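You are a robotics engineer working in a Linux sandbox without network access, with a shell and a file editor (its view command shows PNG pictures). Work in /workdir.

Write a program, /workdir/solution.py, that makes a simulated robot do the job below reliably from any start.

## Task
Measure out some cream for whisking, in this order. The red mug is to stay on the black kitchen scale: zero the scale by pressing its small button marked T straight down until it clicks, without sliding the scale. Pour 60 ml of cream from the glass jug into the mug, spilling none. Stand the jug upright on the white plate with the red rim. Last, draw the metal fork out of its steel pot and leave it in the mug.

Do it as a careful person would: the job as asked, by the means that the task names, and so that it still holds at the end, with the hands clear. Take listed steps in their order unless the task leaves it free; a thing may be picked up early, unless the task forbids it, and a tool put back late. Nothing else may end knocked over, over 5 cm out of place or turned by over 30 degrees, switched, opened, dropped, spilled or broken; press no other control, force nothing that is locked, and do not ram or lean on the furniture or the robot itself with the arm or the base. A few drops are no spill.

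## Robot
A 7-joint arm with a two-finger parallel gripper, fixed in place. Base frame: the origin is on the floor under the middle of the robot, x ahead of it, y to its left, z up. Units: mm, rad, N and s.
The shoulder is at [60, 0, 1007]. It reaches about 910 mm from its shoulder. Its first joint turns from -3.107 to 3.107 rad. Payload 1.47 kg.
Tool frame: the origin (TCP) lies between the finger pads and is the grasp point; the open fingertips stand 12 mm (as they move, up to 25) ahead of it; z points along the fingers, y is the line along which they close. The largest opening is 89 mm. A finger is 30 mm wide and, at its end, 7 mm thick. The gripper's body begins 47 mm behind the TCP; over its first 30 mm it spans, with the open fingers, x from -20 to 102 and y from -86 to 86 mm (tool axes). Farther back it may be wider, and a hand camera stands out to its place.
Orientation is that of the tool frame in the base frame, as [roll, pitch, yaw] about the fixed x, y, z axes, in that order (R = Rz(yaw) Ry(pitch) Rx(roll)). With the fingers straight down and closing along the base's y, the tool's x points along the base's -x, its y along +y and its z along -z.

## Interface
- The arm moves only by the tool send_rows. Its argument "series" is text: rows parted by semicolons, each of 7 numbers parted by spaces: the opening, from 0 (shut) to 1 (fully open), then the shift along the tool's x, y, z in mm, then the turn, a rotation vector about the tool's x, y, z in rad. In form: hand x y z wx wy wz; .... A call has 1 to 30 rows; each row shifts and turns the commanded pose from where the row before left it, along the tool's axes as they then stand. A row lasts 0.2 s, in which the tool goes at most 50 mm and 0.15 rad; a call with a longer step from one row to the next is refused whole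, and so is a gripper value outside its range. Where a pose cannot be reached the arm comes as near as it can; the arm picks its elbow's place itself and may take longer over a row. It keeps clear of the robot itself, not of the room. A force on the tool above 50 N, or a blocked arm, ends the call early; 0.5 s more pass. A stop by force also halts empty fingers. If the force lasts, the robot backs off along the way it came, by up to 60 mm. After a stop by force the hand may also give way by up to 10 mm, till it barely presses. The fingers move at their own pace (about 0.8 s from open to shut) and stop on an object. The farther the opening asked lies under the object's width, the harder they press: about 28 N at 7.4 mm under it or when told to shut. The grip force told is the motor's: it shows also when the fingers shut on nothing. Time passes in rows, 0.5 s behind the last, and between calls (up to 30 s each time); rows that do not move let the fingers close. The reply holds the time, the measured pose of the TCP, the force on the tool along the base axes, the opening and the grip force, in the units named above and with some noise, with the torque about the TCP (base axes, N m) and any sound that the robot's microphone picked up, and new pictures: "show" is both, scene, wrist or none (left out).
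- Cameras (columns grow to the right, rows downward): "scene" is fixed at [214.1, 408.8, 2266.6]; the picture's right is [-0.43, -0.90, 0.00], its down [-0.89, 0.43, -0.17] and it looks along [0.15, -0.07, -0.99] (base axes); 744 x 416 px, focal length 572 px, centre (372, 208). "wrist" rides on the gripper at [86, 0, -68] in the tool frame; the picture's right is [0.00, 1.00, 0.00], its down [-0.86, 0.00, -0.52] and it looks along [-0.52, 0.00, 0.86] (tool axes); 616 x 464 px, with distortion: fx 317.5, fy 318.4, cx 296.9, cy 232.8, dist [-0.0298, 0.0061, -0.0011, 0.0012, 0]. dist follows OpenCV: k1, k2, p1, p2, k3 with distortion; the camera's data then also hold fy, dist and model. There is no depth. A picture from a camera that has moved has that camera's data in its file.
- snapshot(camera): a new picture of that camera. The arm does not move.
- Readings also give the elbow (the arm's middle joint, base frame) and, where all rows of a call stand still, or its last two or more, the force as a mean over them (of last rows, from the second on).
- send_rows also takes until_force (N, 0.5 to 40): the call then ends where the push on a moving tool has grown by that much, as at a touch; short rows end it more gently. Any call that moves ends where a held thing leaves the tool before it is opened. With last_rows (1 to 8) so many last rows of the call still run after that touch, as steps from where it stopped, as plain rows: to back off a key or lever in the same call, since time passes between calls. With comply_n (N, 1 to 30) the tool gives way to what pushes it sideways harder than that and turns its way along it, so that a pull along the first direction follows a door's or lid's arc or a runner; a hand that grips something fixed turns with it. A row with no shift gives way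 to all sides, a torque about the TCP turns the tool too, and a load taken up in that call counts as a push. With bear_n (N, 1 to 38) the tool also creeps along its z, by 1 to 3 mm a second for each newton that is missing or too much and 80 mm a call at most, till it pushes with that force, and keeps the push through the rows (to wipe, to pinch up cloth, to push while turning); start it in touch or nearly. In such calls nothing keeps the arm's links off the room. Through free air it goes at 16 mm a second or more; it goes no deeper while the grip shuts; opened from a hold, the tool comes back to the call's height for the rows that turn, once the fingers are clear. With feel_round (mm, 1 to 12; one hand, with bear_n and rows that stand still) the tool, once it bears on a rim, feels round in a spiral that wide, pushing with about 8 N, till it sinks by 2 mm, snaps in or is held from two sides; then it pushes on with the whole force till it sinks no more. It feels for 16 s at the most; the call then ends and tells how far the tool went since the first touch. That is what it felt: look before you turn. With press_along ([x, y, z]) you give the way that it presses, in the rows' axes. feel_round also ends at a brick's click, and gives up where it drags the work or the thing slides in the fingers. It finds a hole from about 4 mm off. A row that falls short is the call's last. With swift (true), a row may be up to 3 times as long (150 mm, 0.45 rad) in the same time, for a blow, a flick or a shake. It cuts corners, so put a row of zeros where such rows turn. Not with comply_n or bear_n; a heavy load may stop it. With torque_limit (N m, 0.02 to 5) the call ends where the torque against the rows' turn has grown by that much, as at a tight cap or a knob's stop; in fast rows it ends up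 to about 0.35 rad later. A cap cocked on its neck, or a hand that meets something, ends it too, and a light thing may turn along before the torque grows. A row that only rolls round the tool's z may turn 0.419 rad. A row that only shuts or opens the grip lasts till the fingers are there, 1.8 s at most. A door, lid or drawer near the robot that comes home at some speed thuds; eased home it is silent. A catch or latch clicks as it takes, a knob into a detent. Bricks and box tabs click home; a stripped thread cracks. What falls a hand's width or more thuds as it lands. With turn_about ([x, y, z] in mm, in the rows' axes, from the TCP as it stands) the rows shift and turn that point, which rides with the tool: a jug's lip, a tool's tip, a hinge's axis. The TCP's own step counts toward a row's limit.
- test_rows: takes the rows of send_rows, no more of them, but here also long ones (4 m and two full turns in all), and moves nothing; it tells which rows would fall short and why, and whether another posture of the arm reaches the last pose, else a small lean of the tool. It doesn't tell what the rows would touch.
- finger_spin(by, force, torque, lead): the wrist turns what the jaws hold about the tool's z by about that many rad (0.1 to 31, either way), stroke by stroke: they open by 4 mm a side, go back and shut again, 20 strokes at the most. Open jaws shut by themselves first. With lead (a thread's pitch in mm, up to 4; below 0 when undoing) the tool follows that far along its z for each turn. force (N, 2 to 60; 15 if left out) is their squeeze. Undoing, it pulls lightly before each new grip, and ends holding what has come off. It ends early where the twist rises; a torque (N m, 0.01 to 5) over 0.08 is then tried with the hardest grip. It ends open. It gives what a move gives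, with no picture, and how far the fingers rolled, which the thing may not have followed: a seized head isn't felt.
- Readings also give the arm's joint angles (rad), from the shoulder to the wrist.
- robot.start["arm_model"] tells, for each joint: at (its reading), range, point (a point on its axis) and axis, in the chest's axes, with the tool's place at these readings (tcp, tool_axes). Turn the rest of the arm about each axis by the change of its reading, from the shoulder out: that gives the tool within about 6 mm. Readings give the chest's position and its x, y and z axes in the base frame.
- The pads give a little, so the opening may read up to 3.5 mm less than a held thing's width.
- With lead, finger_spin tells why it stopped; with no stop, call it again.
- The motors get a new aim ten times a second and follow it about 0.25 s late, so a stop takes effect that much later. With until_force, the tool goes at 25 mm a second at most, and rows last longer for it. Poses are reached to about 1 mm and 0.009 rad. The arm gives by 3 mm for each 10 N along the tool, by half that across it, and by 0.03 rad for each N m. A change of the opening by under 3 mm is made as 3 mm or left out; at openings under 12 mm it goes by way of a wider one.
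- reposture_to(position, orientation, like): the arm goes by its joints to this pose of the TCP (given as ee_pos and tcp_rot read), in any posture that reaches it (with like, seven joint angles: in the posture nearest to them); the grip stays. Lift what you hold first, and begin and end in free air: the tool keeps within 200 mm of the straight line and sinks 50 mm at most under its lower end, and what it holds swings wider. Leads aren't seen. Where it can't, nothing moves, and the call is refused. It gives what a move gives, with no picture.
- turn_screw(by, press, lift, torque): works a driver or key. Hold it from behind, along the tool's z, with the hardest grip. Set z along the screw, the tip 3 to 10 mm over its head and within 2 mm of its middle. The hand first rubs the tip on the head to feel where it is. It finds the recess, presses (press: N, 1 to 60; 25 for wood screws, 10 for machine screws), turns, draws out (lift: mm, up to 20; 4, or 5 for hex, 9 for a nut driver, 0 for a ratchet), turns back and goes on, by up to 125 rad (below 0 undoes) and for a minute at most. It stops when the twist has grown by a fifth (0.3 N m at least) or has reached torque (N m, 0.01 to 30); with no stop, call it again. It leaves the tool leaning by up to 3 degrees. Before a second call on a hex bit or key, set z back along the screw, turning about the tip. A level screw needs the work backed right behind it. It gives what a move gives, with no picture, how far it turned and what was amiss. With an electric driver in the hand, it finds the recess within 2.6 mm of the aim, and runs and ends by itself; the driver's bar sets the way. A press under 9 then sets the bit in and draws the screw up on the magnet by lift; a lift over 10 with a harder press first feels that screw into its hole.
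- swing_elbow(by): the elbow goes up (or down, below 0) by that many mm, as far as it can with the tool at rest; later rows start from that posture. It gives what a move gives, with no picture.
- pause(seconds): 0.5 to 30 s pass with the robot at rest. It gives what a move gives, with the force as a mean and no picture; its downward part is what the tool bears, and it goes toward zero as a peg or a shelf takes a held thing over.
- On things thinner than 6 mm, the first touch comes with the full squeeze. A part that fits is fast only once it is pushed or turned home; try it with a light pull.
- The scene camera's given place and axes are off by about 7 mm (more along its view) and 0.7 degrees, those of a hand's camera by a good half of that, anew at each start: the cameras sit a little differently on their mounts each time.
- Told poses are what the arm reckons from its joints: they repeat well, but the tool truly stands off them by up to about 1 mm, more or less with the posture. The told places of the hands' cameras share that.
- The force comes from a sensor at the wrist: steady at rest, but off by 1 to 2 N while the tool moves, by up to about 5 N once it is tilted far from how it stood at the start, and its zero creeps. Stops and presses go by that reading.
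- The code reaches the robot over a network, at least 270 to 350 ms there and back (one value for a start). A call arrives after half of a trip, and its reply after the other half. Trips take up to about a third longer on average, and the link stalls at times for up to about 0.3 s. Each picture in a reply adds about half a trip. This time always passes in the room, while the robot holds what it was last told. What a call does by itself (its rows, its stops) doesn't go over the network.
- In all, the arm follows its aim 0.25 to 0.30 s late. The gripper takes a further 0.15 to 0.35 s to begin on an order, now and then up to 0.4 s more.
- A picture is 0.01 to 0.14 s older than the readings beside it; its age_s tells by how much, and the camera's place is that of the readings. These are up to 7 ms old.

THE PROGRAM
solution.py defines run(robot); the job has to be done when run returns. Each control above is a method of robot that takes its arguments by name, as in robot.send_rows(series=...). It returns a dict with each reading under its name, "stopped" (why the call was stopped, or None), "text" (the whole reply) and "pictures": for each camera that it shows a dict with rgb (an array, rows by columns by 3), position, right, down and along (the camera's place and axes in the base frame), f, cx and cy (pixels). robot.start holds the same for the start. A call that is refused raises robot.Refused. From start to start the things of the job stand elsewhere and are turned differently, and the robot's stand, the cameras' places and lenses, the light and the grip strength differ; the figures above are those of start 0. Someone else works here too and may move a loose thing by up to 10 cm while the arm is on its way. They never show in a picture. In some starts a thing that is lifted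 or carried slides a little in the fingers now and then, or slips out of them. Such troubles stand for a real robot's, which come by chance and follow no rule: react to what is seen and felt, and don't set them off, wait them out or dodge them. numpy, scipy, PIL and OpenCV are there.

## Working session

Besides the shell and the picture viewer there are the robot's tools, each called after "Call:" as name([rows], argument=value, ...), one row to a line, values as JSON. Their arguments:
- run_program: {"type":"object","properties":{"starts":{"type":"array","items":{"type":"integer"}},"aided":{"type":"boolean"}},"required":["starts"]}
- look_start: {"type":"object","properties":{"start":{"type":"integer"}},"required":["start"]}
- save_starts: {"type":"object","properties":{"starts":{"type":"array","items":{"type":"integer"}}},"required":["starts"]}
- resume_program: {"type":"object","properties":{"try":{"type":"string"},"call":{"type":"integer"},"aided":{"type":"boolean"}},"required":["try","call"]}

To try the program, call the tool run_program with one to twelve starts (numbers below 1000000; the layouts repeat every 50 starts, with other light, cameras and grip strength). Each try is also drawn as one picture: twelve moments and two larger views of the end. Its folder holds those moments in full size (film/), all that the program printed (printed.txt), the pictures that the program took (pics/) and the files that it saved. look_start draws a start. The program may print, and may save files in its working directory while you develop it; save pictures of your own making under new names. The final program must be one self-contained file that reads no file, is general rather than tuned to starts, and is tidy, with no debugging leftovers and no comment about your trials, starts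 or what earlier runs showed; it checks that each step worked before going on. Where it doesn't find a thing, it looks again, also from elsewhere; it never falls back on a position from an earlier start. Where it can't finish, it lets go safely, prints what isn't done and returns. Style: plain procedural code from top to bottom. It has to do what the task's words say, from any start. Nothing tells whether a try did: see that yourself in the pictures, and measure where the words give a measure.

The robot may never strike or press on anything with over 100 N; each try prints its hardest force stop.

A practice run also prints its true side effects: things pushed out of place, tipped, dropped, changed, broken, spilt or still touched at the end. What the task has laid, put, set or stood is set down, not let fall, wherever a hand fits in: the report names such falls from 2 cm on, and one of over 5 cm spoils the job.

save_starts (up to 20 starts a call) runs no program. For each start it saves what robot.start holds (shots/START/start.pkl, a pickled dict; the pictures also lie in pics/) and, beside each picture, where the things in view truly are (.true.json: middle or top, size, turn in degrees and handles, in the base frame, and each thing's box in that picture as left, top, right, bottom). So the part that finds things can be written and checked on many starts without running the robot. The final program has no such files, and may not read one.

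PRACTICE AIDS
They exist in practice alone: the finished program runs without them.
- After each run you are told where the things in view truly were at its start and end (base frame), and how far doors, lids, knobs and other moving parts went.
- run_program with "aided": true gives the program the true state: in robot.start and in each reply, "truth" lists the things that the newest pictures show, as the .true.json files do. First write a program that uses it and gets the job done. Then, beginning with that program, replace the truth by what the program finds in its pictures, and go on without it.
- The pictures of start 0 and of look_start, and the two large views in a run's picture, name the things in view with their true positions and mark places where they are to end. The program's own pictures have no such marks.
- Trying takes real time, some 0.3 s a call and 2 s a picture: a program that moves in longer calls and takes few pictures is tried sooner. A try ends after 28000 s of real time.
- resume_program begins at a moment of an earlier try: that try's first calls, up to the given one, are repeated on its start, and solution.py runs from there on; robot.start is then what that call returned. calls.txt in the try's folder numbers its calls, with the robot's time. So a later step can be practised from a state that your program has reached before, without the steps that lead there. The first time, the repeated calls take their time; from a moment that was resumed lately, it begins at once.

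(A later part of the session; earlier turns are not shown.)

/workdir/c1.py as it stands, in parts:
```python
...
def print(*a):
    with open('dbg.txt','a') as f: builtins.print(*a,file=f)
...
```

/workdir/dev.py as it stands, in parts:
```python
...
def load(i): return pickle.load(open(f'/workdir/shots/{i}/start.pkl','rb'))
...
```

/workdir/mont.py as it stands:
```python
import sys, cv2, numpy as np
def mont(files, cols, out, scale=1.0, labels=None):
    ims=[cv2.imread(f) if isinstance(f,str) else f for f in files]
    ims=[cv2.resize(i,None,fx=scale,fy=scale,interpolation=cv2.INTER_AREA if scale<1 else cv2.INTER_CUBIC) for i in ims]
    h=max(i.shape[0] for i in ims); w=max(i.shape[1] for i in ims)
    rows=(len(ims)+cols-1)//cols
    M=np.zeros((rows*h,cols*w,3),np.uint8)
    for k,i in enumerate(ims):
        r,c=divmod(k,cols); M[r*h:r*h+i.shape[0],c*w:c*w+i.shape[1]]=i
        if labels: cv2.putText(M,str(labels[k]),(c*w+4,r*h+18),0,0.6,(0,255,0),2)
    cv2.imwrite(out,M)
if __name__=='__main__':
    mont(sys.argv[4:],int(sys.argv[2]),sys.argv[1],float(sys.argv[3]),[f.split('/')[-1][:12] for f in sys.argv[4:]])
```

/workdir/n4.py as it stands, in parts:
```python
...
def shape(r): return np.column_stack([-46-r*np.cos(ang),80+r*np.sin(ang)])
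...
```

```bash
cd /workdir && grep -n "" runs/034_start126/dbg.txt | sed -n 1,140p | cut -c1-220 | grep -v "read_display" | tail -75; ls runs/034_start126
```

```text
43:  track_jug t112 p26 -> True slip [1.8, -0.3, -1.9, 6.4] [0.48] 
45:  track_jug t114 p27 -> True slip [2.3, -0.2, -2.6, 6.0] [0.49] 
47:  track_jug t116 p28 -> True slip [1.8, -0.2, -1.2, 6.6] [0.46] 
49:  track_jug t118 p29 -> True slip [1.4, -0.4, -1.0, 6.8] [0.51] 
51:  track_jug t120 p30 -> True slip [2.2, -0.6, -2.3, 5.9] [0.47] 
53:  track_jug t123 p31 -> True slip [0.7, -0.5, -3.5, 5.1] [0.47] 
55:  track_jug t125 p32 -> True slip [0.3, -0.9, -3.1, 5.6] [0.47] 
57:  track_jug t127 p33 -> True slip [0.4, -1.0, -3.2, 5.6] [0.47] 
59:  track_jug t129 p34 -> True slip [-2.0, 0.8, 1.7, 7.1] [0.45] 
61:  track_jug t131 p35 -> True slip [1.0, -0.8, -3.9, 4.9] [0.45] 
63:  track_jug t133 p36 -> True slip [-0.8, 0.2, -0.9, 6.0] [0.44] 
65:  track_jug t135 p37 -> True slip [0.3, -1.1, -3.2, 5.6] [0.47] 
67:  track_jug t137 p38 -> True slip [0.2, -1.0, -3.0, 5.7] [0.46] 
69:  track_jug t139 p39 -> True slip [0.2, -1.0, -3.0, 5.6] [0.48] 
71:  track_jug t141 p40 -> True slip [1.2, -0.9, -4.7, 4.4] [0.47] 
73:  track_jug t143 p41 -> True slip [0.8, -0.6, -4.0, 4.7] [0.48] 
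75:  track_jug t145 p42 -> True slip [0.3, -1.1, -3.1, 5.6] [0.45] 
77:  track_jug t147 p43 -> True slip [0.2, -1.0, -3.1, 5.6] [0.46] 
79:  track_jug t149 p44 -> True slip [0.1, -1.1, -2.8, 5.7] [0.45] 
81:  track_jug t152 p45 -> True slip [-0.5, 0.0, -1.4, 5.6] [0.46] 
83:  track_jug t154 p46 -> True slip [-0.7, 0.0, -1.1, 5.7] [0.44] 
85: dose t156 p47 -> 1.042  cpu13.5
88:pour_cream t163 p49 -> 61  cpu14.6
89: track_jug t163 p50 -> True slip [1.9, -1.0, -2.0, 6.2] [0.56] 
90: carry_way t163 p50 -> (([176.9, 394.9, 1154.5],M),([562.0, 238.0, 1154.5],M),([562.0, 238.0, 1051.5],M))  
91: # call 118 [217.9, 378.4, 1154.8] [0.1, -0.2, 0.1] thud stopped in row 11: the held thing left the tool; the commanded pose is
92:stand_jug_on_plate t167 p50 -> !! Trouble the hand was stopped on its way  
93:let_go_safely t172 p50 -> None  
94:find_plate t177 p51 -> [580.3, 234.9, 867.6] [0.46] cpu0.6
95: spot_scale t180 p52 -> ([360.5, 374.0, 866.4],5.499) [0.4, 0.6] cpu1.3
96: find_mug t185 p53 -> [374.1, 387.5, 867.4] [0.79] 
97:survey_scale t185 p53 -> (([360.3, 374.4, 867.4],5.506),[374.1, 387.5, 867.4],pic) [0.6] cpu1.9
98: spot_jug t189 p54 -> ([592.9, 297.2, 867.4],[189.5, 497.4, 867.4])  
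99: spot_jug t201 p57 -> ([283.4, 438.8, 867.4],[595.8, 288.8, 867.4])  
100: spot_jug t213 p60 -> ([612.8, 283.3, 867.4],[511.2, 259.7, 867.4])  
101: spot_jug t224 p63 -> ([283.5, 427.5, 867.4],[444.9, 409.1, 867.4])  
102:find_jug t234 p66 -> !! Trouble the jug is not to be seen [0.24, 0.32, 0.19, 0.32, 0.29, 0.32, 0.29, 0.27, 0.33] cpu4.8
103:let_go_safely t239 p66 -> None  
104:find_plate t241 p67 -> [580.8, 234.4, 867.4] [0.46] 
105: spot_scale t244 p68 -> ([360.6, 373.7, 866.7],5.506) [0.41, 0.6] 
106: find_mug t246 p69 -> [374.6, 387.6, 867.5] [0.76] 
107:survey_scale t246 p69 -> (([360.4, 374.8, 867.5],5.504),[374.6, 387.6, 867.5],pic) [0.63] cpu0.7
108: spot_jug t250 p70 -> ([592.8, 297.1, 867.5],[542.4, 200.6, 867.5])  
109: spot_jug t259 p72 -> ([283.6, 439.4, 867.5],[595.6, 288.6, 867.5])  
110: spot_jug t269 p75 -> ([576.4, 195.1, 867.5],[612.7, 283.1, 867.5])  
111: spot_jug t278 p77 -> ([283.7, 428.1, 867.5],[445.0, 409.3, 867.5])  
112:find_jug t289 p80 -> !! Trouble the jug is not to be seen [0.35, 0.18, 0.32, 0.31, 0.18, 0.3, 0.33] cpu4.2
113:let_go_safely t293 p80 -> None  
114:find_plate t296 p81 -> [580.8, 234.4, 867.5] [0.47] cpu1.0
115: spot_scale t298 p82 -> ([361.0, 373.9, 866.0],5.502) [0.4, 0.6] cpu1.2
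116: find_mug t303 p83 -> [374.0, 387.9, 867.4] [0.84] 
117:survey_scale t303 p83 -> (([360.7, 374.3, 867.4],5.504),[374.0, 387.9, 867.4],pic) [0.61] cpu1.6
118: spot_jug t307 p84 -> ([607.4, 282.5, 867.4],[528.1, 293.3, 867.4])  
119: spot_jug t318 p87 -> ([284.0, 438.9, 867.4],[596.0, 288.1, 867.4])  
120: spot_jug t329 p90 -> ([576.8, 194.6, 867.4],[576.1, 307.8, 867.4])  
121: spot_jug t340 p93 -> ([284.0, 427.6, 867.4],[442.5, 411.6, 867.4])  
122:find_jug t350 p96 -> !! Trouble the jug is not to be seen [0.29, 0.33, 0.18, 0.32, 0.32, 0.33, 0.17, 0.27, 0.34] cpu7.7
123:let_go_safely t356 p96 -> None  
124:find_plate t357 p97 -> [581.0, 234.5, 867.4] [0.46] 
125: spot_scale t360 p98 -> ([360.7, 373.9, 867.5],5.501) [0.42, 0.6] cpu1.4
126: find_mug t365 p99 -> [374.0, 388.1, 866.7] [0.84] 
127:survey_scale t365 p99 -> (([360.5, 374.4, 866.7],5.506),[374.0, 388.1, 866.7],pic) [0.6] cpu1.9
128: spot_jug t369 p100 -> ([607.3, 283.0, 866.7],[528.1, 293.7, 866.7])  
129: spot_jug t380 p103 -> ([283.7, 438.8, 866.7],[598.8, 285.7, 866.7])  
130: spot_jug t391 p106 -> ([613.0, 283.0, 866.7],[511.3, 259.6, 866.7])  
131: spot_jug t401 p109 -> ([442.3, 406.1, 866.7],[283.8, 427.5, 866.7])  
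132:find_jug t411 p112 -> !! Trouble the jug is not to be seen [0.31, 0.32, 0.23, 0.32, 0.3, 0.31, 0.28, 0.18, 0.32] cpu5.2
133:let_go_safely t416 p112 -> None  
134:find_plate t417 p113 -> [581.1, 234.7, 866.7] [0.47] cpu0.8
135: spot_scale t421 p114 -> ([360.9, 373.8, 866.3],5.500) [0.41, 0.6] cpu0.7
136: find_mug t424 p115 -> [373.7, 388.1, 867.1] [0.84] 
137:survey_scale t424 p115 -> (([360.2, 374.6, 867.1],5.503),[373.7, 388.1, 867.1],pic) [0.62] cpu1.0
138: spot_jug t429 p116 -> ([592.5, 296.6, 867.1],[527.5, 293.4, 867.1])  
139: spot_jug t440 p119 -> ([283.4, 439.2, 867.1],[612.5, 271.3, 867.1])  
140: spot_jug t453 p122 -> ([576.1, 194.7, 867.1],[575.5, 302.2, 867.1])  cpu0.5
calls.txt
calls_dbg.txt
dbg.txt
film
film.png
pics
printed.txt
solution.py
```

View /workdir/runs/034_start126/film.png

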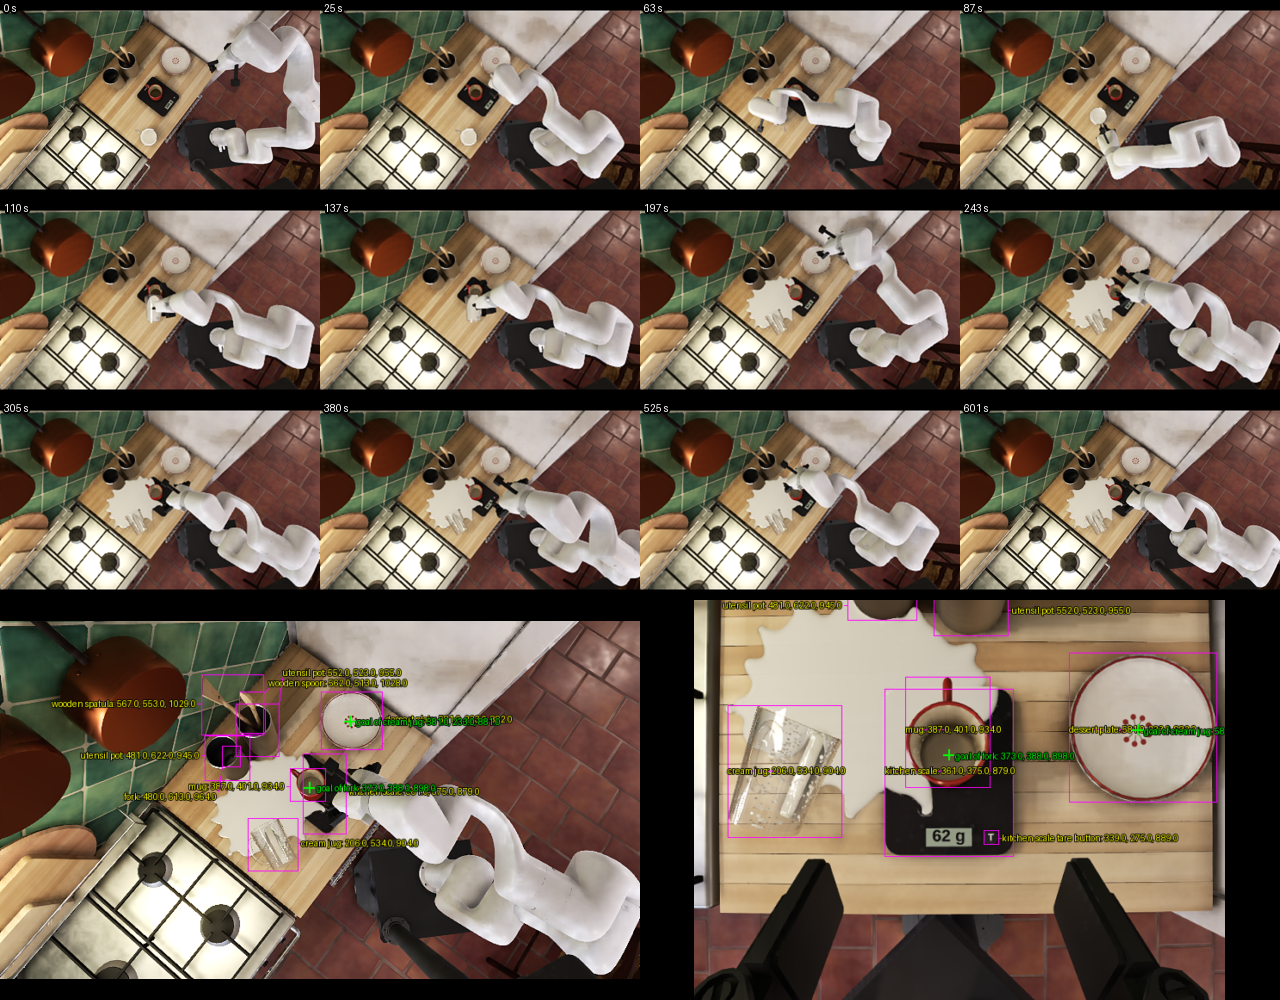

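```bash
cd /workdir && sed -n 1,45p runs/034_start126/dbg.txt | cut -c1-200; awk '$1>=40 && $1<=120' runs/034_start126/calls_dbg.txt | cut -c1-200 | sed -n '1,22p;40,70p'
```

```text
 spot_scale t0 p0 -> ([356.3, 369.8, 874.7],5.502) [0.41, 0.75] cpu0.9
 calibrate_camera t6 p2 -> None [0.75] cpu0.5
find_scale t6 p2 -> ([356.3, 369.8, 874.7],5.502)  cpu1.5
  spot_scale t9 p3 -> ([361.1, 374.4, 868.5],5.502) [0.42, 0.74] cpu0.5
  find_mug t12 p4 -> [373.8, 387.9, 868.1] [0.82] 
 survey_scale t12 p4 -> (([360.4, 374.7, 868.1],5.506),[373.8, 387.9, 868.1],pic) [0.71] cpu0.9
 find_button t12 p4 -> [339.4, 275.3, 889.1] [0.6] 
 find_button t18 p5 -> [339.0, 274.6, 889.1] [0.78] 
 # call 13 [339.5, 274.6, 912.6] [0.1, 0.0, 2.1] click stopped in row 10: the force on the tool changed by as much as was ask
 read_display t28 p6 -> 0 [0.72] 
zero_scale t28 p6 -> ([360.4, 374.7, 868.1],5.506)  cpu1.2
find_plate t32 p7 -> [580.8, 234.5, 868.1] [0.46] 
 spot_scale t34 p8 -> ([360.9, 374.4, 867.9],5.500) [0.42, 0.73] cpu1.2
 find_mug t37 p9 -> [374.1, 388.1, 867.6] [0.83] 
survey_scale t37 p9 -> (([360.7, 374.7, 867.6],5.501),[374.1, 388.1, 867.6],pic) [0.74] cpu1.6
 spot_jug t41 p10 -> ([125.7, 450.3, 867.6],[238.7, 467.6, 867.6])  
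 fit_handle t48 p13 -> (-2.147,0.463)  
find_jug t48 p13 -> ([124.3, 451.8, 867.6],-2.147) [0.68] cpu0.6
 turn_jug t68 p14 -> ([240.1, 494.5, 867.6],0.300) [0.42] 
 fit_handle t75 p15 -> (0.282,0.577)  
   fit_handle t79 p16 -> (0.282,0.546)  
  face_handle t79 p16 -> ([243.2, 494.7, 867.6],0.282) [0.57] 
   fit_handle t81 p17 -> (0.300,0.374)  
  face_handle t81 p17 -> ([241.7, 496.2, 867.6],0.300) [0.45] 
  track_jug t87 p18 -> True slip [0.1, 0.4, 1.7, -0.0] [0.61] 
  track_jug t89 p19 -> True slip [0.2, 0.4, 1.1, -0.2] [0.58] 
 lift_jug t89 p19 -> None  cpu1.0
take_jug t89 p19 -> None [0.71] cpu1.4
 read_display t92 p20 -> 0 [0.66] 
 track_jug t92 p20 -> True slip [0.2, 0.3, 1.4, -0.1] [0.59] 
 find_mug t92 p20 -> [378.3, 386.7, 867.6] [0.79] 
  read_display t102 p21 -> 0 [0.6] 
  track_jug t102 p21 -> True slip [1.9, -0.2, -1.3, 6.6] [0.56] 
  read_display t104 p22 -> 0 [0.61] 
  track_jug t104 p22 -> True slip [1.7, -0.1, -1.1, 6.7] [0.54] 
  read_display t106 p23 -> 0 [0.6] 
  track_jug t106 p23 -> True slip [2.2, 0.1, -2.2, 6.2] [0.53] 
  read_display t108 p24 -> 0 [0.61] 
  track_jug t108 p24 -> True slip [1.4, -0.3, -0.7, 7.1] [0.55] 
  read_display t110 p25 -> 0 [0.6] 
  track_jug t110 p25 -> True slip [0.1, -0.5, -2.5, 5.8] [0.46] 
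  read_display t112 p26 -> 0 [0.62] 
  track_jug t112 p26 -> True slip [1.8, -0.3, -1.9, 6.4] [0.48] 
  read_display t114 p27 -> 3 [0.61] 
  track_jug t114 p27 -> True slip [2.3, -0.2, -2.6, 6.0] [0.49] 
40 send_rows 69.2 [262.0, 531.7, 1104.8] [0.1, -0.2, -0.6] [0.05, 0.01, -0.01] 30.0 0.1 [ 0.9  0.4  0.5  1.1 -0.2  1.6 -1.3] [141.9, 139.1, 1257.2] None None
41 reposture_to 72.3 [212.0, 466.4, 1105.3] [0.4, -0.1, 0.2] [0.0, 0.12, 0.04] 30.0 0.2 [ 0.7 -0.4  0.5  2.2 -0.1  0.8  0.5] [-5.9, -22.1, 1296.9] None None
42 send_rows 74.8 [212.3, 466.4, 1105.4] [0.4, -0.4, 0.2] [0.04, 0.11, 0.04] 88.4 0.1 [ 0.7 -0.4  0.5  2.1 -0.1  0.8  0.5] [-4.9, -22.0, 1296.8] None None
44 reposture_to 76.6 [213.5, 466.3, 1105.5] [0.4, 0.0, 0.5] [-0.03, 0.12, 0.02] 88.4 0.1 [ 0.7 -0.4  0.5  2.1 -0.1  0.8  0.5] [-5.0, -21.1, 1296.9] None None
45 send_rows 79.3 [122.7, 461.0, 1036.5] [0.0, -0.8, 0.8] [0.02, 0.16, 0.08] 40.0 0.0 [ 0.8 -0.2  0.9  2.2 -0.9  1.1  1.9] [6.0, 5.0, 1300.0] None None
47 send_rows 81.2 [139.6, 464.8, 989.8] [-0.3, -0.7, 0.1] [0.04, 0.05, 0.06] 40.0 0.1 [ 0.8 -0.1  1.   2.3 -1.   1.1  2.1] [29.1, 31.1, 1301.0] None None
49 send_rows 84.4 [174.8, 475.4, 966.3] [0.1, -0.7, 0.6] [0.02, 0.15, 0.08] 40.0 0.0 [ 0.7 -0.   1.   2.3 -1.2  1.1  2.1] [51.0, 49.1, 1300.1] None None
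50 send_rows 86.7 [173.7, 475.4, 966.6] [-2.5, 0.1, 2.1] [-0.01, 0.08, 0.1] 11.6 27.3 [ 0.7 -0.   1.   2.3 -1.2  1.1  2.1] [51.0, 49.1, 1300.1] None None
52 send_rows 88.9 [174.7, 475.2, 993.6] [0.1, -0.5, -5.1] [-0.07, 0.41, 0.06] 11.6 27.2 [ 0.7 -0.1  0.9  2.3 -1.1  1.   2. ] [34.1, 33.0, 1302.0] None None
54 send_rows 91.9 [173.5, 474.8, 1055.3] [0.0, -0.7, -5.3] [-0.06, 0.41, 0.06] 11.6 27.6 [ 0.7 -0.2  0.9  2.2 -0.9  1.   1.8] [9.2, 7.9, 1299.9] None None
56 send_rows 95.6 [177.1, 394.8, 1025.8] [0.1, -0.5, -5.1] [-0.08, 0.27, 0.04] 11.6 26.6 [ 1.  -0.6  0.5  2.5 -0.4  0.7  1.5] [-22.9, -82.9, 1279.8] None None
57 send_rows 98.3 [246.8, 380.1, 1064.3] [0.1, -0.3, -4.7] [-0.12, 0.16, 0.02] 11.6 27.2 [ 1.1 -0.5  0.1  2.4 -0.2  0.8  1.1] [6.8, -92.1, 1284.9] None None
58 send_rows 100.9 [253.7, 377.5, 1070.5] [0.9, 0.2, -5.4] [-0.18, 0.17, 0.04] 11.6 26.6 [ 1.1 -0.5 -0.   2.4 -0.   0.8  1. ] [20.0, -90.0, 1288.0] None None
59 send_rows 102.0 [255.0, 376.1, 1071.9] [0.3, 0.0, -5.3] [-0.15, 0.1, 0.01] 11.6 27.0 [ 1.1 -0.5 -0.1  2.4  0.   0.9  1. ] [21.9, -91.1, 1288.1] None None
61 send_rows 104.3 [256.8, 376.4, 1072.9] [-0.2, -0.2, -5.4] [-0.13, 0.01, 0.0] 11.6 26.9 [ 1.2 -0.5 -0.1  2.4  0.   0.9  0.9] [24.9, -89.1, 1288.8] None None
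63 send_rows 106.3 [257.6, 375.6, 1073.2] [0.5, 0.1, -5.4] [-0.18, 0.1, 0.03] 11.6 27.1 [ 1.2 -0.5 -0.1  2.3  0.1  0.9  0.9] [26.2, -89.1, 1289.1] None None
65 send_rows 108.4 [259.3, 376.0, 1075.2] [0.3, 0.0, -5.4] [-0.16, 0.07, 0.01] 11.6 26.8 [ 1.2 -0.5 -0.1  2.3  0.1  0.9  0.9] [29.0, -86.8, 1289.9] None None
67 send_rows 110.3 [261.7, 374.9, 1076.5] [0.2, 0.0, -5.0] [-0.2, 0.05, 0.02] 11.6 27.0 [ 1.2 -0.5 -0.1  2.3  0.1  0.9  0.9] [30.9, -87.0, 1289.9] None None
69 send_rows 112.2 [262.7, 375.4, 1077.6] [0.7, 0.2, -5.2] [-0.21, 0.11, 0.04] 11.6 26.8 [ 1.2 -0.5 -0.2  2.3  0.1  0.9  0.9] [33.0, -86.0, 1290.9] None None
71 send_rows 114.3 [265.1, 374.4, 1079.0] [0.7, 0.0, -5.5] [-0.16, 0.11, 0.04] 11.6 26.9 [ 1.2 -0.5 -0.2  2.3  0.2  0.9  0.9] [35.0, -84.9, 1291.0] None None
73 send_rows 116.3 [265.8, 374.5, 1079.5] [0.5, 0.0, -5.3] [-0.18, 0.08, 0.02] 11.6 27.1 [ 1.2 -0.5 -0.2  2.3  0.2  0.9  0.9] [37.1, -83.0, 1292.2] None None
75 send_rows 118.4 [266.7, 374.5, 1079.8] [0.2, -0.2, -5.4] [-0.13, 0.02, 0.0] 11.6 26.8 [ 1.2 -0.5 -0.2  2.3  0.2  0.9  0.8] [37.1, -83.0, 1292.2] None None
111 send_rows 155.5 [269.9, 373.3, 1082.4] [0.3, 0.2, -4.7] [-0.18, 0.02, 0.02] 11.6 26.5 [ 1.2 -0.4 -0.2  2.3  0.2  1.   0.8] [41.1, -80.0, 1293.1] None None
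113 send_rows 158.3 [259.5, 376.8, 1075.5] [0.3, -0.3, -4.6] [-0.12, 0.08, 0.01] 11.6 26.6 [ 1.2 -0.5 -0.1  2.3  0.1  0.9  0.9] [26.9, -87.0, 1289.9] None None
115 send_rows 162.7 [176.9, 394.9, 1026.6] [0.4, 0.1, -4.8] [-0.12, 0.26, -0.01] 11.6 26.7 [ 1.  -0.6  0.5  2.5 -0.4  0.7  1.5] [-26.2, -83.0, 1279.9] None None
118 send_rows 167.0 [217.9, 378.4, 1154.8] [0.1, -0.2, 0.1] [0.01, 0.07, 0.0] 0.0 21.8 [ 1.  -0.6  0.3  2.2 -0.4  1.1  1.2] [-21.9, -91.0, 1278.1] thud stopped in row 11: the held thing left the tool;
119 send_rows 170.0 [218.1, 378.1, 1153.7] [0.4, 0.5, -0.1] [-0.06, 0.08, -0.03] 40.0 0.0 [ 1.  -0.6  0.3  2.2 -0.4  1.1  1.2] [-21.9, -91.0, 1278.1] None None
120 send_rows 171.7 [189.8, 365.4, 1193.3] [0.1, -0.1, 0.3] [0.0, 0.09, 0.01] 40.0 0.1 [ 1.  -0.6  0.4  2.1 -0.3  1.2  1.2] [-27.9, -101.2, 1273.0] None None
```

```bash
cd /workdir && for d in runs/034_* runs/030_*; do echo "$d: $(grep track_jug $d/dbg.txt | sed 's/.*slip //; s/\] .*/]/' | awk 'NR<=4{printf "%s ",$0} {l3=l2;l2=l1;l1=$0} END{print " ... ",l3,l2,l1}')"; done
```

```text
runs/034_start100: [0.4, -0.1, -1.4, -0.5] [0.6, -0.3, -1.9, -0.6] [0.3, -0.2, -1.2, -0.3] [0.5, -0.3, -1.5, -0.4]  ...  [0.2, -1.0, -0.7, 0.0] [2.1, -0.6, -4.4, 3.8] [1.6, -0.4, -3.6, 4.2]
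runs/034_start102: [0.2, 0.4, 1.7, -0.1] [0.3, 0.5, 1.5, -0.2] [0.3, 0.5, 1.5, -0.2] [0.4, 0.3, 1.4, -0.2]  ...  [6.2, -2.3, -1.2, -1.2] [2.4, -3.8, 0.3, -0.6] [2.3, -3.8, 0.4, -0.5]
runs/034_start109: [0.3, -0.5, -0.5, -0.5] [-0.3, -0.4, 1.1, 0.2] [0.0, -0.4, 0.4, -0.0] [-0.0, -0.6, 0.6, 0.0]  ...  [0.5, -1.4, -0.5, -0.4] [0.1, -1.4, 0.4, 0.0] [-0.0, -1.2, 0.7, 0.1]
runs/034_start111: [0.5, 0.1, 0.6, -0.1] [0.1, 0.2, 1.4, 0.6] [0.3, 0.0, 0.7, 0.8] [0.3, -0.1, 0.5, 1.1]  ...  [0.5, -1.0, -0.2, 4.2] [0.9, -0.4, -0.1, 7.6] [0.7, -0.3, 0.5, 7.9]
runs/034_start112: [0.2, -0.1, 0.4, -0.7] [0.0, 0.1, -21.6, 3.5] [0.1, 0.1, -21.6, 3.4] [0.3, 0.0, 0.4, -0.5]  ...  [0.4, -1.0, 0.4, -0.2] [0.5, -0.8, 0.3, -0.2] [0.5, -1.1, 0.3, -0.2]
runs/034_start117: [0.4, -0.1, -1.1, 0.2] [0.4, -0.0, -1.2, 0.3] [0.4, -0.0, -1.2, 0.4] [0.3, -0.3, -1.1, 0.6]  ...  [3.4, -1.4, -2.9, 2.0] [3.6, -0.9, -2.8, 5.1] [4.8, -0.1, -5.0, 8.8]
runs/034_start118: [0.0, 0.3, 1.0, 0.1] [0.3, 0.3, 0.3, -0.1] [0.0, 0.2, 0.8, 0.2] [0.3, 0.0, 0.2, -0.0]  ...  [0.4, -0.5, 0.6, 0.1] [0.2, -0.4, 0.9, 0.3] [0.4, -0.4, 0.5, 0.2]
runs/034_start120: [0.4, -0.3, 0.4, 0.1] [0.3, -0.5, 0.5, 0.3] [0.5, -0.3, 0.1, 0.2] [0.3, -0.5, 0.6, 0.4]  ...  [0.3, -1.1, 0.4, 0.2] [1.0, -0.9, -0.6, 5.2] [1.4, -0.7, -1.4, 4.8]
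runs/034_start122: [-0.0, 0.2, 2.3, 0.6] [-0.3, -0.2, 2.1, 0.4] [0.2, -0.0, 0.7, -0.3] [-0.2, -0.0, 3.1, 3.7]  ...  [1.6, -0.8, -0.6, 1.9] [1.1, -0.1, 0.5, 7.6] [1.0, -0.3, 0.5, 7.6]
runs/034_start126: [0.1, 0.4, 1.7, -0.0] [0.2, 0.4, 1.1, -0.2] [0.2, 0.3, 1.4, -0.1] [1.9, -0.2, -1.3, 6.6]  ...  [-0.5, 0.0, -1.4, 5.6] [-0.7, 0.0, -1.1, 5.7] [1.9, -1.0, -2.0, 6.2]
runs/034_start128: [0.5, -0.0, 1.4, -0.2] [0.5, 0.0, 1.4, -0.3] [0.7, 0.0, 1.0, -0.4] [0.7, -0.3, 0.9, -0.5]  ...  [0.3, -0.9, 0.8, -0.6] [0.6, -0.5, 0.3, -0.7] [0.6, -0.6, 0.3, -0.7]
runs/034_start133: [0.2, 0.2, -0.2, -0.2] [0.6, 0.2, -1.1, -0.7] [0.6, 0.1, -0.9, -0.5] [0.3, -0.1, -0.3, -0.3]  ...  [0.3, -0.9, -0.0, -0.1] [0.2, -0.8, 0.3, 0.2] [0.3, -0.8, 0.2, 0.1]
runs/030_start55: [0.1, 0.5, 0.1, -0.3] [0.1, 0.5, -0.4, -0.5] [0.1, 0.5, 0.0, -0.3] [0.1, 0.4, -0.3, -0.5]  ...  [0.1, 0.1, 0.1, -0.3] [-0.1, 0.2, 0.4, -0.1] [-0.1, 0.2, 0.5, 0.0]
runs/030_start56: [0.1, 0.8, 1.5, 0.5] [0.2, 0.7, 1.2, 0.3] [0.4, 0.5, 0.8, 0.2] [0.0, 0.1, 1.7, 0.8]  ...  [0.2, -0.6, 1.6, 0.7] [0.9, -0.3, 0.4, 4.0] [0.9, -0.3, 0.4, 4.1]
runs/030_start57: [0.5, -0.9, -1.4, -0.5] [0.5, -0.8, -1.7, -0.4] [0.7, -1.0, -1.9, -0.4] [0.4, -1.2, -1.3, 0.1]  ...  [0.3, -1.9, -1.3, 0.1] [0.5, -1.5, -1.7, 0.3] [0.4, -1.4, -1.5, 0.3]
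runs/030_start58: [-0.0, 0.1, 1.0, 0.4] [0.3, 0.5, 0.3, 0.4] [0.3, 0.2, 0.1, 0.3] [0.2, 0.1, 0.4, 0.5]  ...  [0.1, -0.4, 0.5, 0.5] [0.2, -0.2, 0.7, 0.7] [0.4, -0.3, 0.4, 0.6]
runs/030_start64: [0.1, 0.1, -0.1, 0.3] [-0.1, 0.1, 0.3, 0.5] [0.0, 0.1, 0.0, 0.4] [0.2, 0.0, -0.2, 0.2]  ...  [0.2, -0.5, 0.2, 0.4] [-0.2, -0.2, 0.9, 0.9] [0.3, -0.2, -0.0, 0.5]
runs/030_start81: [0.6, -0.4, 0.1, -0.3] [0.2, -0.2, 1.1, 0.2] [0.3, -0.1, 0.7, 0.0] [-0.9, -2.0, 5.8, 3.3]  ...  [7.5, -2.4, -8.6, -3.2] [2.8, -4.1, -1.4, 0.8] [1.5, -3.9, 1.1, 2.1]
runs/030_start84: [0.6, -0.3, -0.8, -0.9] [0.4, -0.3, -0.5, -0.6] [0.2, -0.2, -0.2, -0.5] [0.2, -0.3, -0.3, -0.5]  ...  [0.3, -0.9, 0.2, -0.3] [0.4, -0.8, -0.0, -0.3] [0.7, -1.0, -0.8, -0.6]
runs/030_start85: [0.3, 0.0, -0.1, -0.2] [0.3, -0.1, -0.1, 2.8] [0.1, -0.2, 0.0, 3.1] [0.4, -0.9, -0.8, 6.6]  ...  [0.3, -1.4, -1.2, 6.4] [1.1, -0.4, -1.9, 9.1] [1.3, -0.3, -2.3, 9.2]
runs/030_start86: [0.3, -0.3, -0.0, -0.8] [0.3, -0.2, -0.2, -0.9] [0.1, -0.2, -0.0, -0.8] [0.4, -0.4, -0.3, -0.8]  ...  [-0.1, -1.0, 0.9, -0.3] [0.1, -0.9, 0.5, -0.4] [0.5, -0.7, -0.0, -0.5]
runs/030_start87: [-0.1, -0.2, 1.9, -0.1] [0.0, -0.2, 1.6, -0.2] [0.2, -0.3, 1.2, -0.3] [0.4, -0.5, 1.0, -0.4]  ...  [0.5, -1.4, 0.8, -0.5] [1.1, -1.3, 0.0, -0.8] [0.4, -1.2, 1.4, -0.2]
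runs/030_start88: [0.7, 0.1, -1.8, -0.7] [0.4, 0.3, -1.3, -0.5] [0.5, 0.2, -1.0, -0.3] [0.7, 0.1, -1.3, -0.4]  ...  [-0.1, -0.7, -0.2, 0.1] [0.1, -0.6, -0.5, 0.0] [0.4, -0.5, -0.9, -0.1]
runs/030_start89: [-0.1, 0.4, 2.0, 0.6] [-0.8, -0.3, 3.1, 1.2] [-0.1, 0.1, 1.9, 0.9] [0.2, 0.2, 1.5, 0.7]  ...  [-0.0, -0.4, 1.8, 0.8] [0.6, -0.6, 0.7, 0.4] [0.4, -0.6, 0.9, 0.6]
```

```bash
cd /workdir && ls runs/034_start100/film; ls runs/034_start100/pics | grep png | tr '\n' ' '; grep -n "find_fork\|fork_is_in\|draw_fork\|put_fork" runs/034_start100/dbg.txt | cut -c1-150; cat pics.py
```

```text
00_0s.png
01_18s.png
02_37s.png
03_61s.png
04_78s.png
05_94s.png
06_113s.png
07_133s.png
08_158s.png
09_199s.png
10_244s.png
11_290s.png
000_scene.png 000_wrist.png 004_wrist.png 005_wrist.png 007_wrist.png 010_wrist.png 014_wrist.png 021_wrist.png 024_wrist.png 027_wrist.png 029_wrist.png 033_wrist.png 035_wrist.png 038_wrist.png 040_wrist.png 043_wrist.png 055_wrist.png 059_wrist.png 062_wrist.png 066_wrist.png 068_wrist.png 071_wrist.png 077_wrist.png 080_wrist.png 082_wrist.png 084_wrist.png 087_wrist.png 089_wrist.png 091_wrist.png 094_wrist.png 096_wrist.png 098_wrist.png 100_wrist.png 103_wrist.png 105_wrist.png 107_wrist.png 110_wrist.png 112_wrist.png 114_wrist.png 116_wrist.png 119_wrist.png 121_wrist.png 123_wrist.png 125_wrist.png 128_wrist.png 130_wrist.png 132_wrist.png 134_wrist.png 137_wrist.png 139_wrist.png 141_wrist.png 143_wrist.png 145_wrist.png 148_wrist.png 150_wrist.png 152_wrist.png 155_wrist.png 156_wrist.png 160_wrist.png 163_wrist.png 170_wrist.png 171_wrist.png 176_wrist.png 178_wrist.png 179_wrist.png 182_wrist.png 185_wrist.png 187_wrist.png 189_wrist.png 196_wrist.png 199_wrist.png 201_wrist.png 210_wrist.png 212_wrist.png 213_wrist.png 117:fork_is_in_mug t217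 p63 -> (False,[410.7, 352.6, 870.3])  cpu1.3
119: find_fork t232 p67 -> ([516.9, 587.6, 870.7],[507.6, 534.4, 1051.3],M) [0.76, 0.71, 0.63, 0.72] cpu12.7
122:draw_fork t258 p68 -> 7.556  cpu15.3
128:put_fork_in_mug t281 p70 -> None  cpu3.6
134:fork_is_in_mug t289 p73 -> (True,[410.8, 352.9, 870.4])  cpu4.1
import sys,glob
from mont import mont
# usage: pics.py run out cols scale n1 n2 ... (p-numbers from dbg.txt)
d=sys.argv[1]; F=sorted(glob.glob(d+'/pics/*_wrist.png'))
ns=[int(x) for x in sys.argv[4:]]
mont([F[n] for n in ns],int(sys.argv[2]),'tmp/m.png',float(sys.argv[3]),ns); print(len(F))
```

```bash
cd /workdir && python - <<'E'
import cv2,numpy as np
d='runs/034_start100/'
a=[cv2.imread(d+'film/'+n) for n in ['00_0s.png','02_37s.png','09_199s.png','10_244s.png','11_290s.png']]
print(a[0].shape)
h,w=a[0].shape[:2]
c=[cv2.resize(x[int(h*0.12):int(h*0.55),int(w*0.25):int(w*0.5)],None,fx=1.6*744/w,fy=1.6*744/w,interpolation=cv2.INTER_CUBIC) for x in a]
top=np.hstack(c)
b=[cv2.imread(d+'pics/%s_wrist.png'%n)[:230,130:500] for n in ['007','178','210']]
b=[cv2.resize(x,None,fx=1.3,fy=1.3,interpolation=cv2.INTER_CUBIC) for x in b]
bot=np.hstack(b)
W=max(top.shape[1],bot.shape[1])
f=lambda x:np.pad(x,((0,0),(0,W-x.shape[1]),(0,0)))
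cv2.imwrite('tmp/m.png',np.vstack([f(top),f(bot)]))
E
```

```text
(400, 640, 3)
```

View /workdir/tmp/m.png

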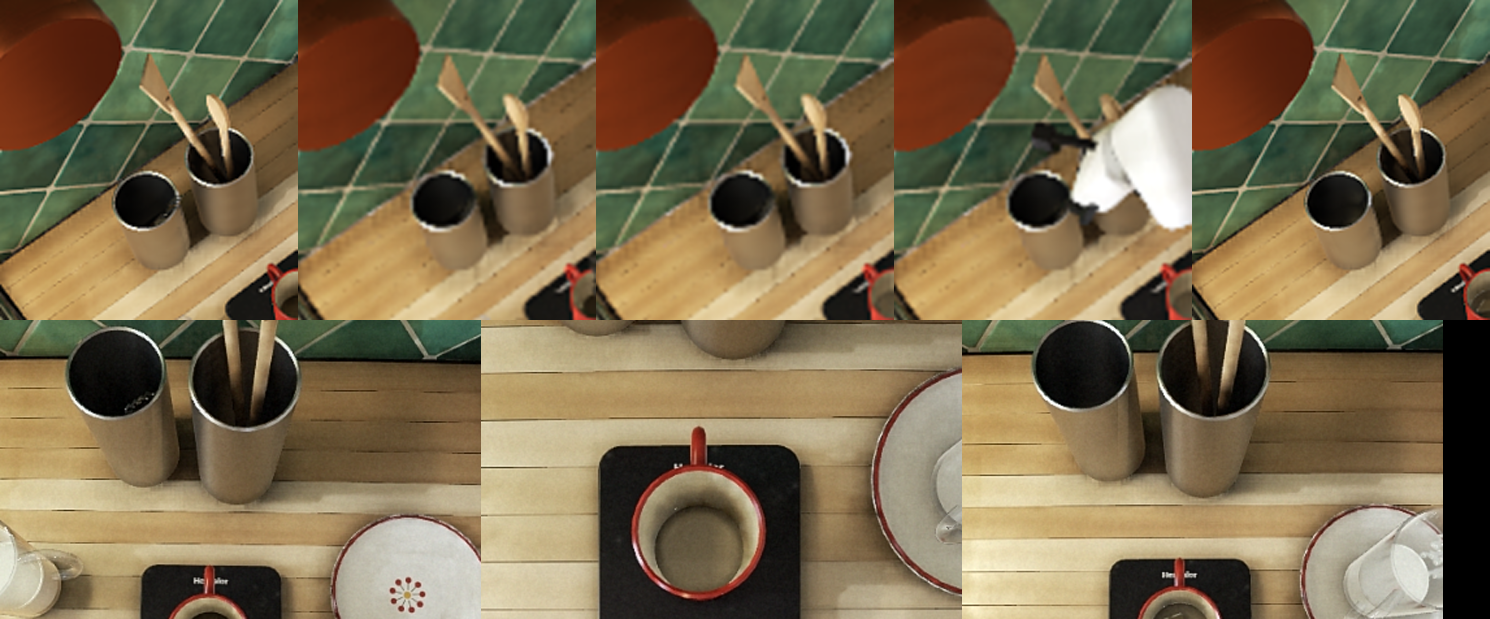

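```bash
cd /workdir && python - <<'E'
import cv2,numpy as np,glob
rows=[]
for r in ['034_start100','034_start111','034_start126']:
    F=sorted(glob.glob('runs/%s/film/*.png'%r))
    a=[cv2.imread(F[k]) for k in (0,11)]
    if r=='034_start100': box=(70,150,225,305)
    else: box=(50,150,215,315)
    rows.append(np.hstack([cv2.resize(x[box[0]:box[1],box[2]:box[3]],(400,400),interpolation=cv2.INTER_CUBIC) for x in a]))
cv2.imwrite('tmp/m.png',np.vstack(rows))
E
grep -l . runs/03[0-4]_*/printed.txt | wc -l; python - <<'E'
import json,glob
for f in sorted(glob.glob('/workdir/shots/*/pics/*scene.true.json'))[:3]+sorted(glob.glob('/workdir/shots/*/pics/*wrist.true.json'))[:40]:
    d=json.load(open(f))
    d=d if isinstance(d,list) else d.get('things',d)
    for t in d:
        if 'spoon' in json.dumps(t): print(f.split('/')[3],json.dumps(t)[:260])
E
```

```text
56
10 {"name": "wooden spoon", "centre": [597.0, 478.0, 1028.0], "size": [300.0, 46.0, 12.0], "yaw": -16.0, "tilt": 90, "foot_top_z": [878.0, 1177.0], "box": [198, 164, 248, 198]}
10 {"name": "wooden spoon", "centre": [597.0, 478.0, 1028.0], "size": [300.0, 46.0, 12.0], "yaw": -16.0, "tilt": 90, "foot_top_z": [878.0, 1177.0], "box": [412, 365, 470, 476]}
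19 {"name": "wooden spoon", "centre": [562.0, 513.0, 1028.0], "size": [300.0, 46.0, 12.0], "yaw": -16.0, "tilt": 90, "foot_top_z": [878.0, 1177.0]}
2 {"name": "wooden spoon", "centre": [597.0, 478.0, 1028.0], "size": [300.0, 46.0, 12.0], "yaw": -16.0, "tilt": 90, "foot_top_z": [878.0, 1177.0], "box": [347, 376, 383, 477]}
26 {"name": "wooden spoon", "centre": [562.0, 513.0, 1028.0], "size": [300.0, 46.0, 12.0], "yaw": -16.0, "tilt": 90, "foot_top_z": [878.0, 1177.0], "box": [546, 297, 620, 383]}
29 {"name": "wooden spoon", "centre": [562.0, 443.0, 1028.0], "size": [300.0, 46.0, 12.0], "yaw": -16.0, "tilt": 90, "foot_top_z": [878.0, 1177.0], "box": [485, 287, 592, 416]}
3 {"name": "wooden spoon", "centre": [597.0, 407.0, 1028.0], "size": [300.0, 46.0, 12.0], "yaw": -16.0, "tilt": 90, "foot_top_z": [878.0, 1177.0], "box": [407, 315, 419, 342]}
31 {"name": "wooden spoon", "centre": [633.0, 442.0, 1028.0], "size": [300.0, 46.0, 12.0], "yaw": -16.0, "tilt": 90, "foot_top_z": [878.0, 1177.0]}
32 {"name": "wooden spoon", "centre": [562.0, 513.0, 1028.0], "size": [300.0, 46.0, 12.0], "yaw": -16.0, "tilt": 90, "foot_top_z": [878.0, 1177.0]}
35 {"name": "wooden spoon", "centre": [562.0, 513.0, 1028.0], "size": [300.0, 46.0, 12.0], "yaw": -16.0, "tilt": 90, "foot_top_z": [878.0, 1177.0]}
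39 {"name": "wooden spoon", "centre": [562.0, 443.0, 1028.0], "size": [300.0, 46.0, 12.0], "yaw": -16.0, "tilt": 90, "foot_top_z": [878.0, 1177.0], "box": [560, 311, 620, 381]}
6 {"name": "wooden spoon", "centre": [597.0, 548.0, 1028.0], "size": [300.0, 46.0, 12.0], "yaw": -16.0, "tilt": 90, "foot_top_z": [878.0, 1177.0], "box": [535, 322, 620, 428]}
```

View /workdir/tmp/m.png

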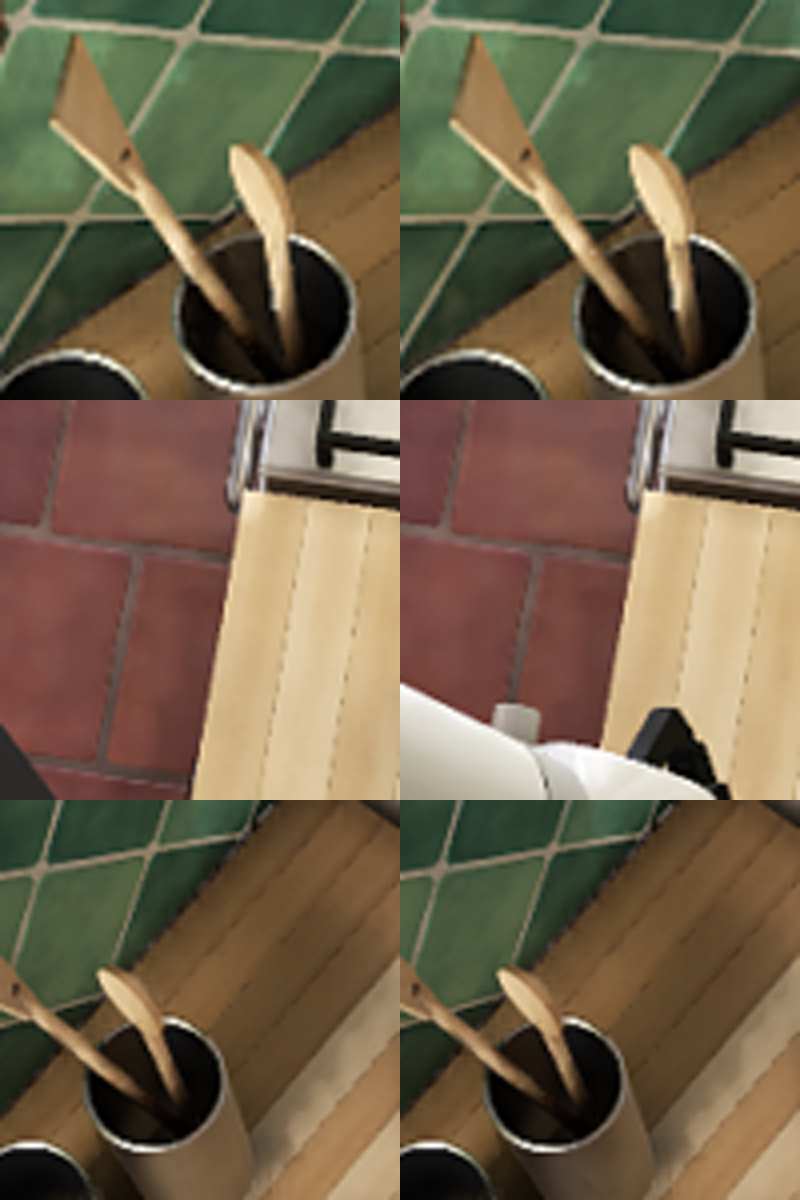

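```bash
cd /workdir && cp sol.py solution.py && python -c "import solution" && grep -n "open(\|dbg\|truth" solution.py
```

```text
(no output)
```

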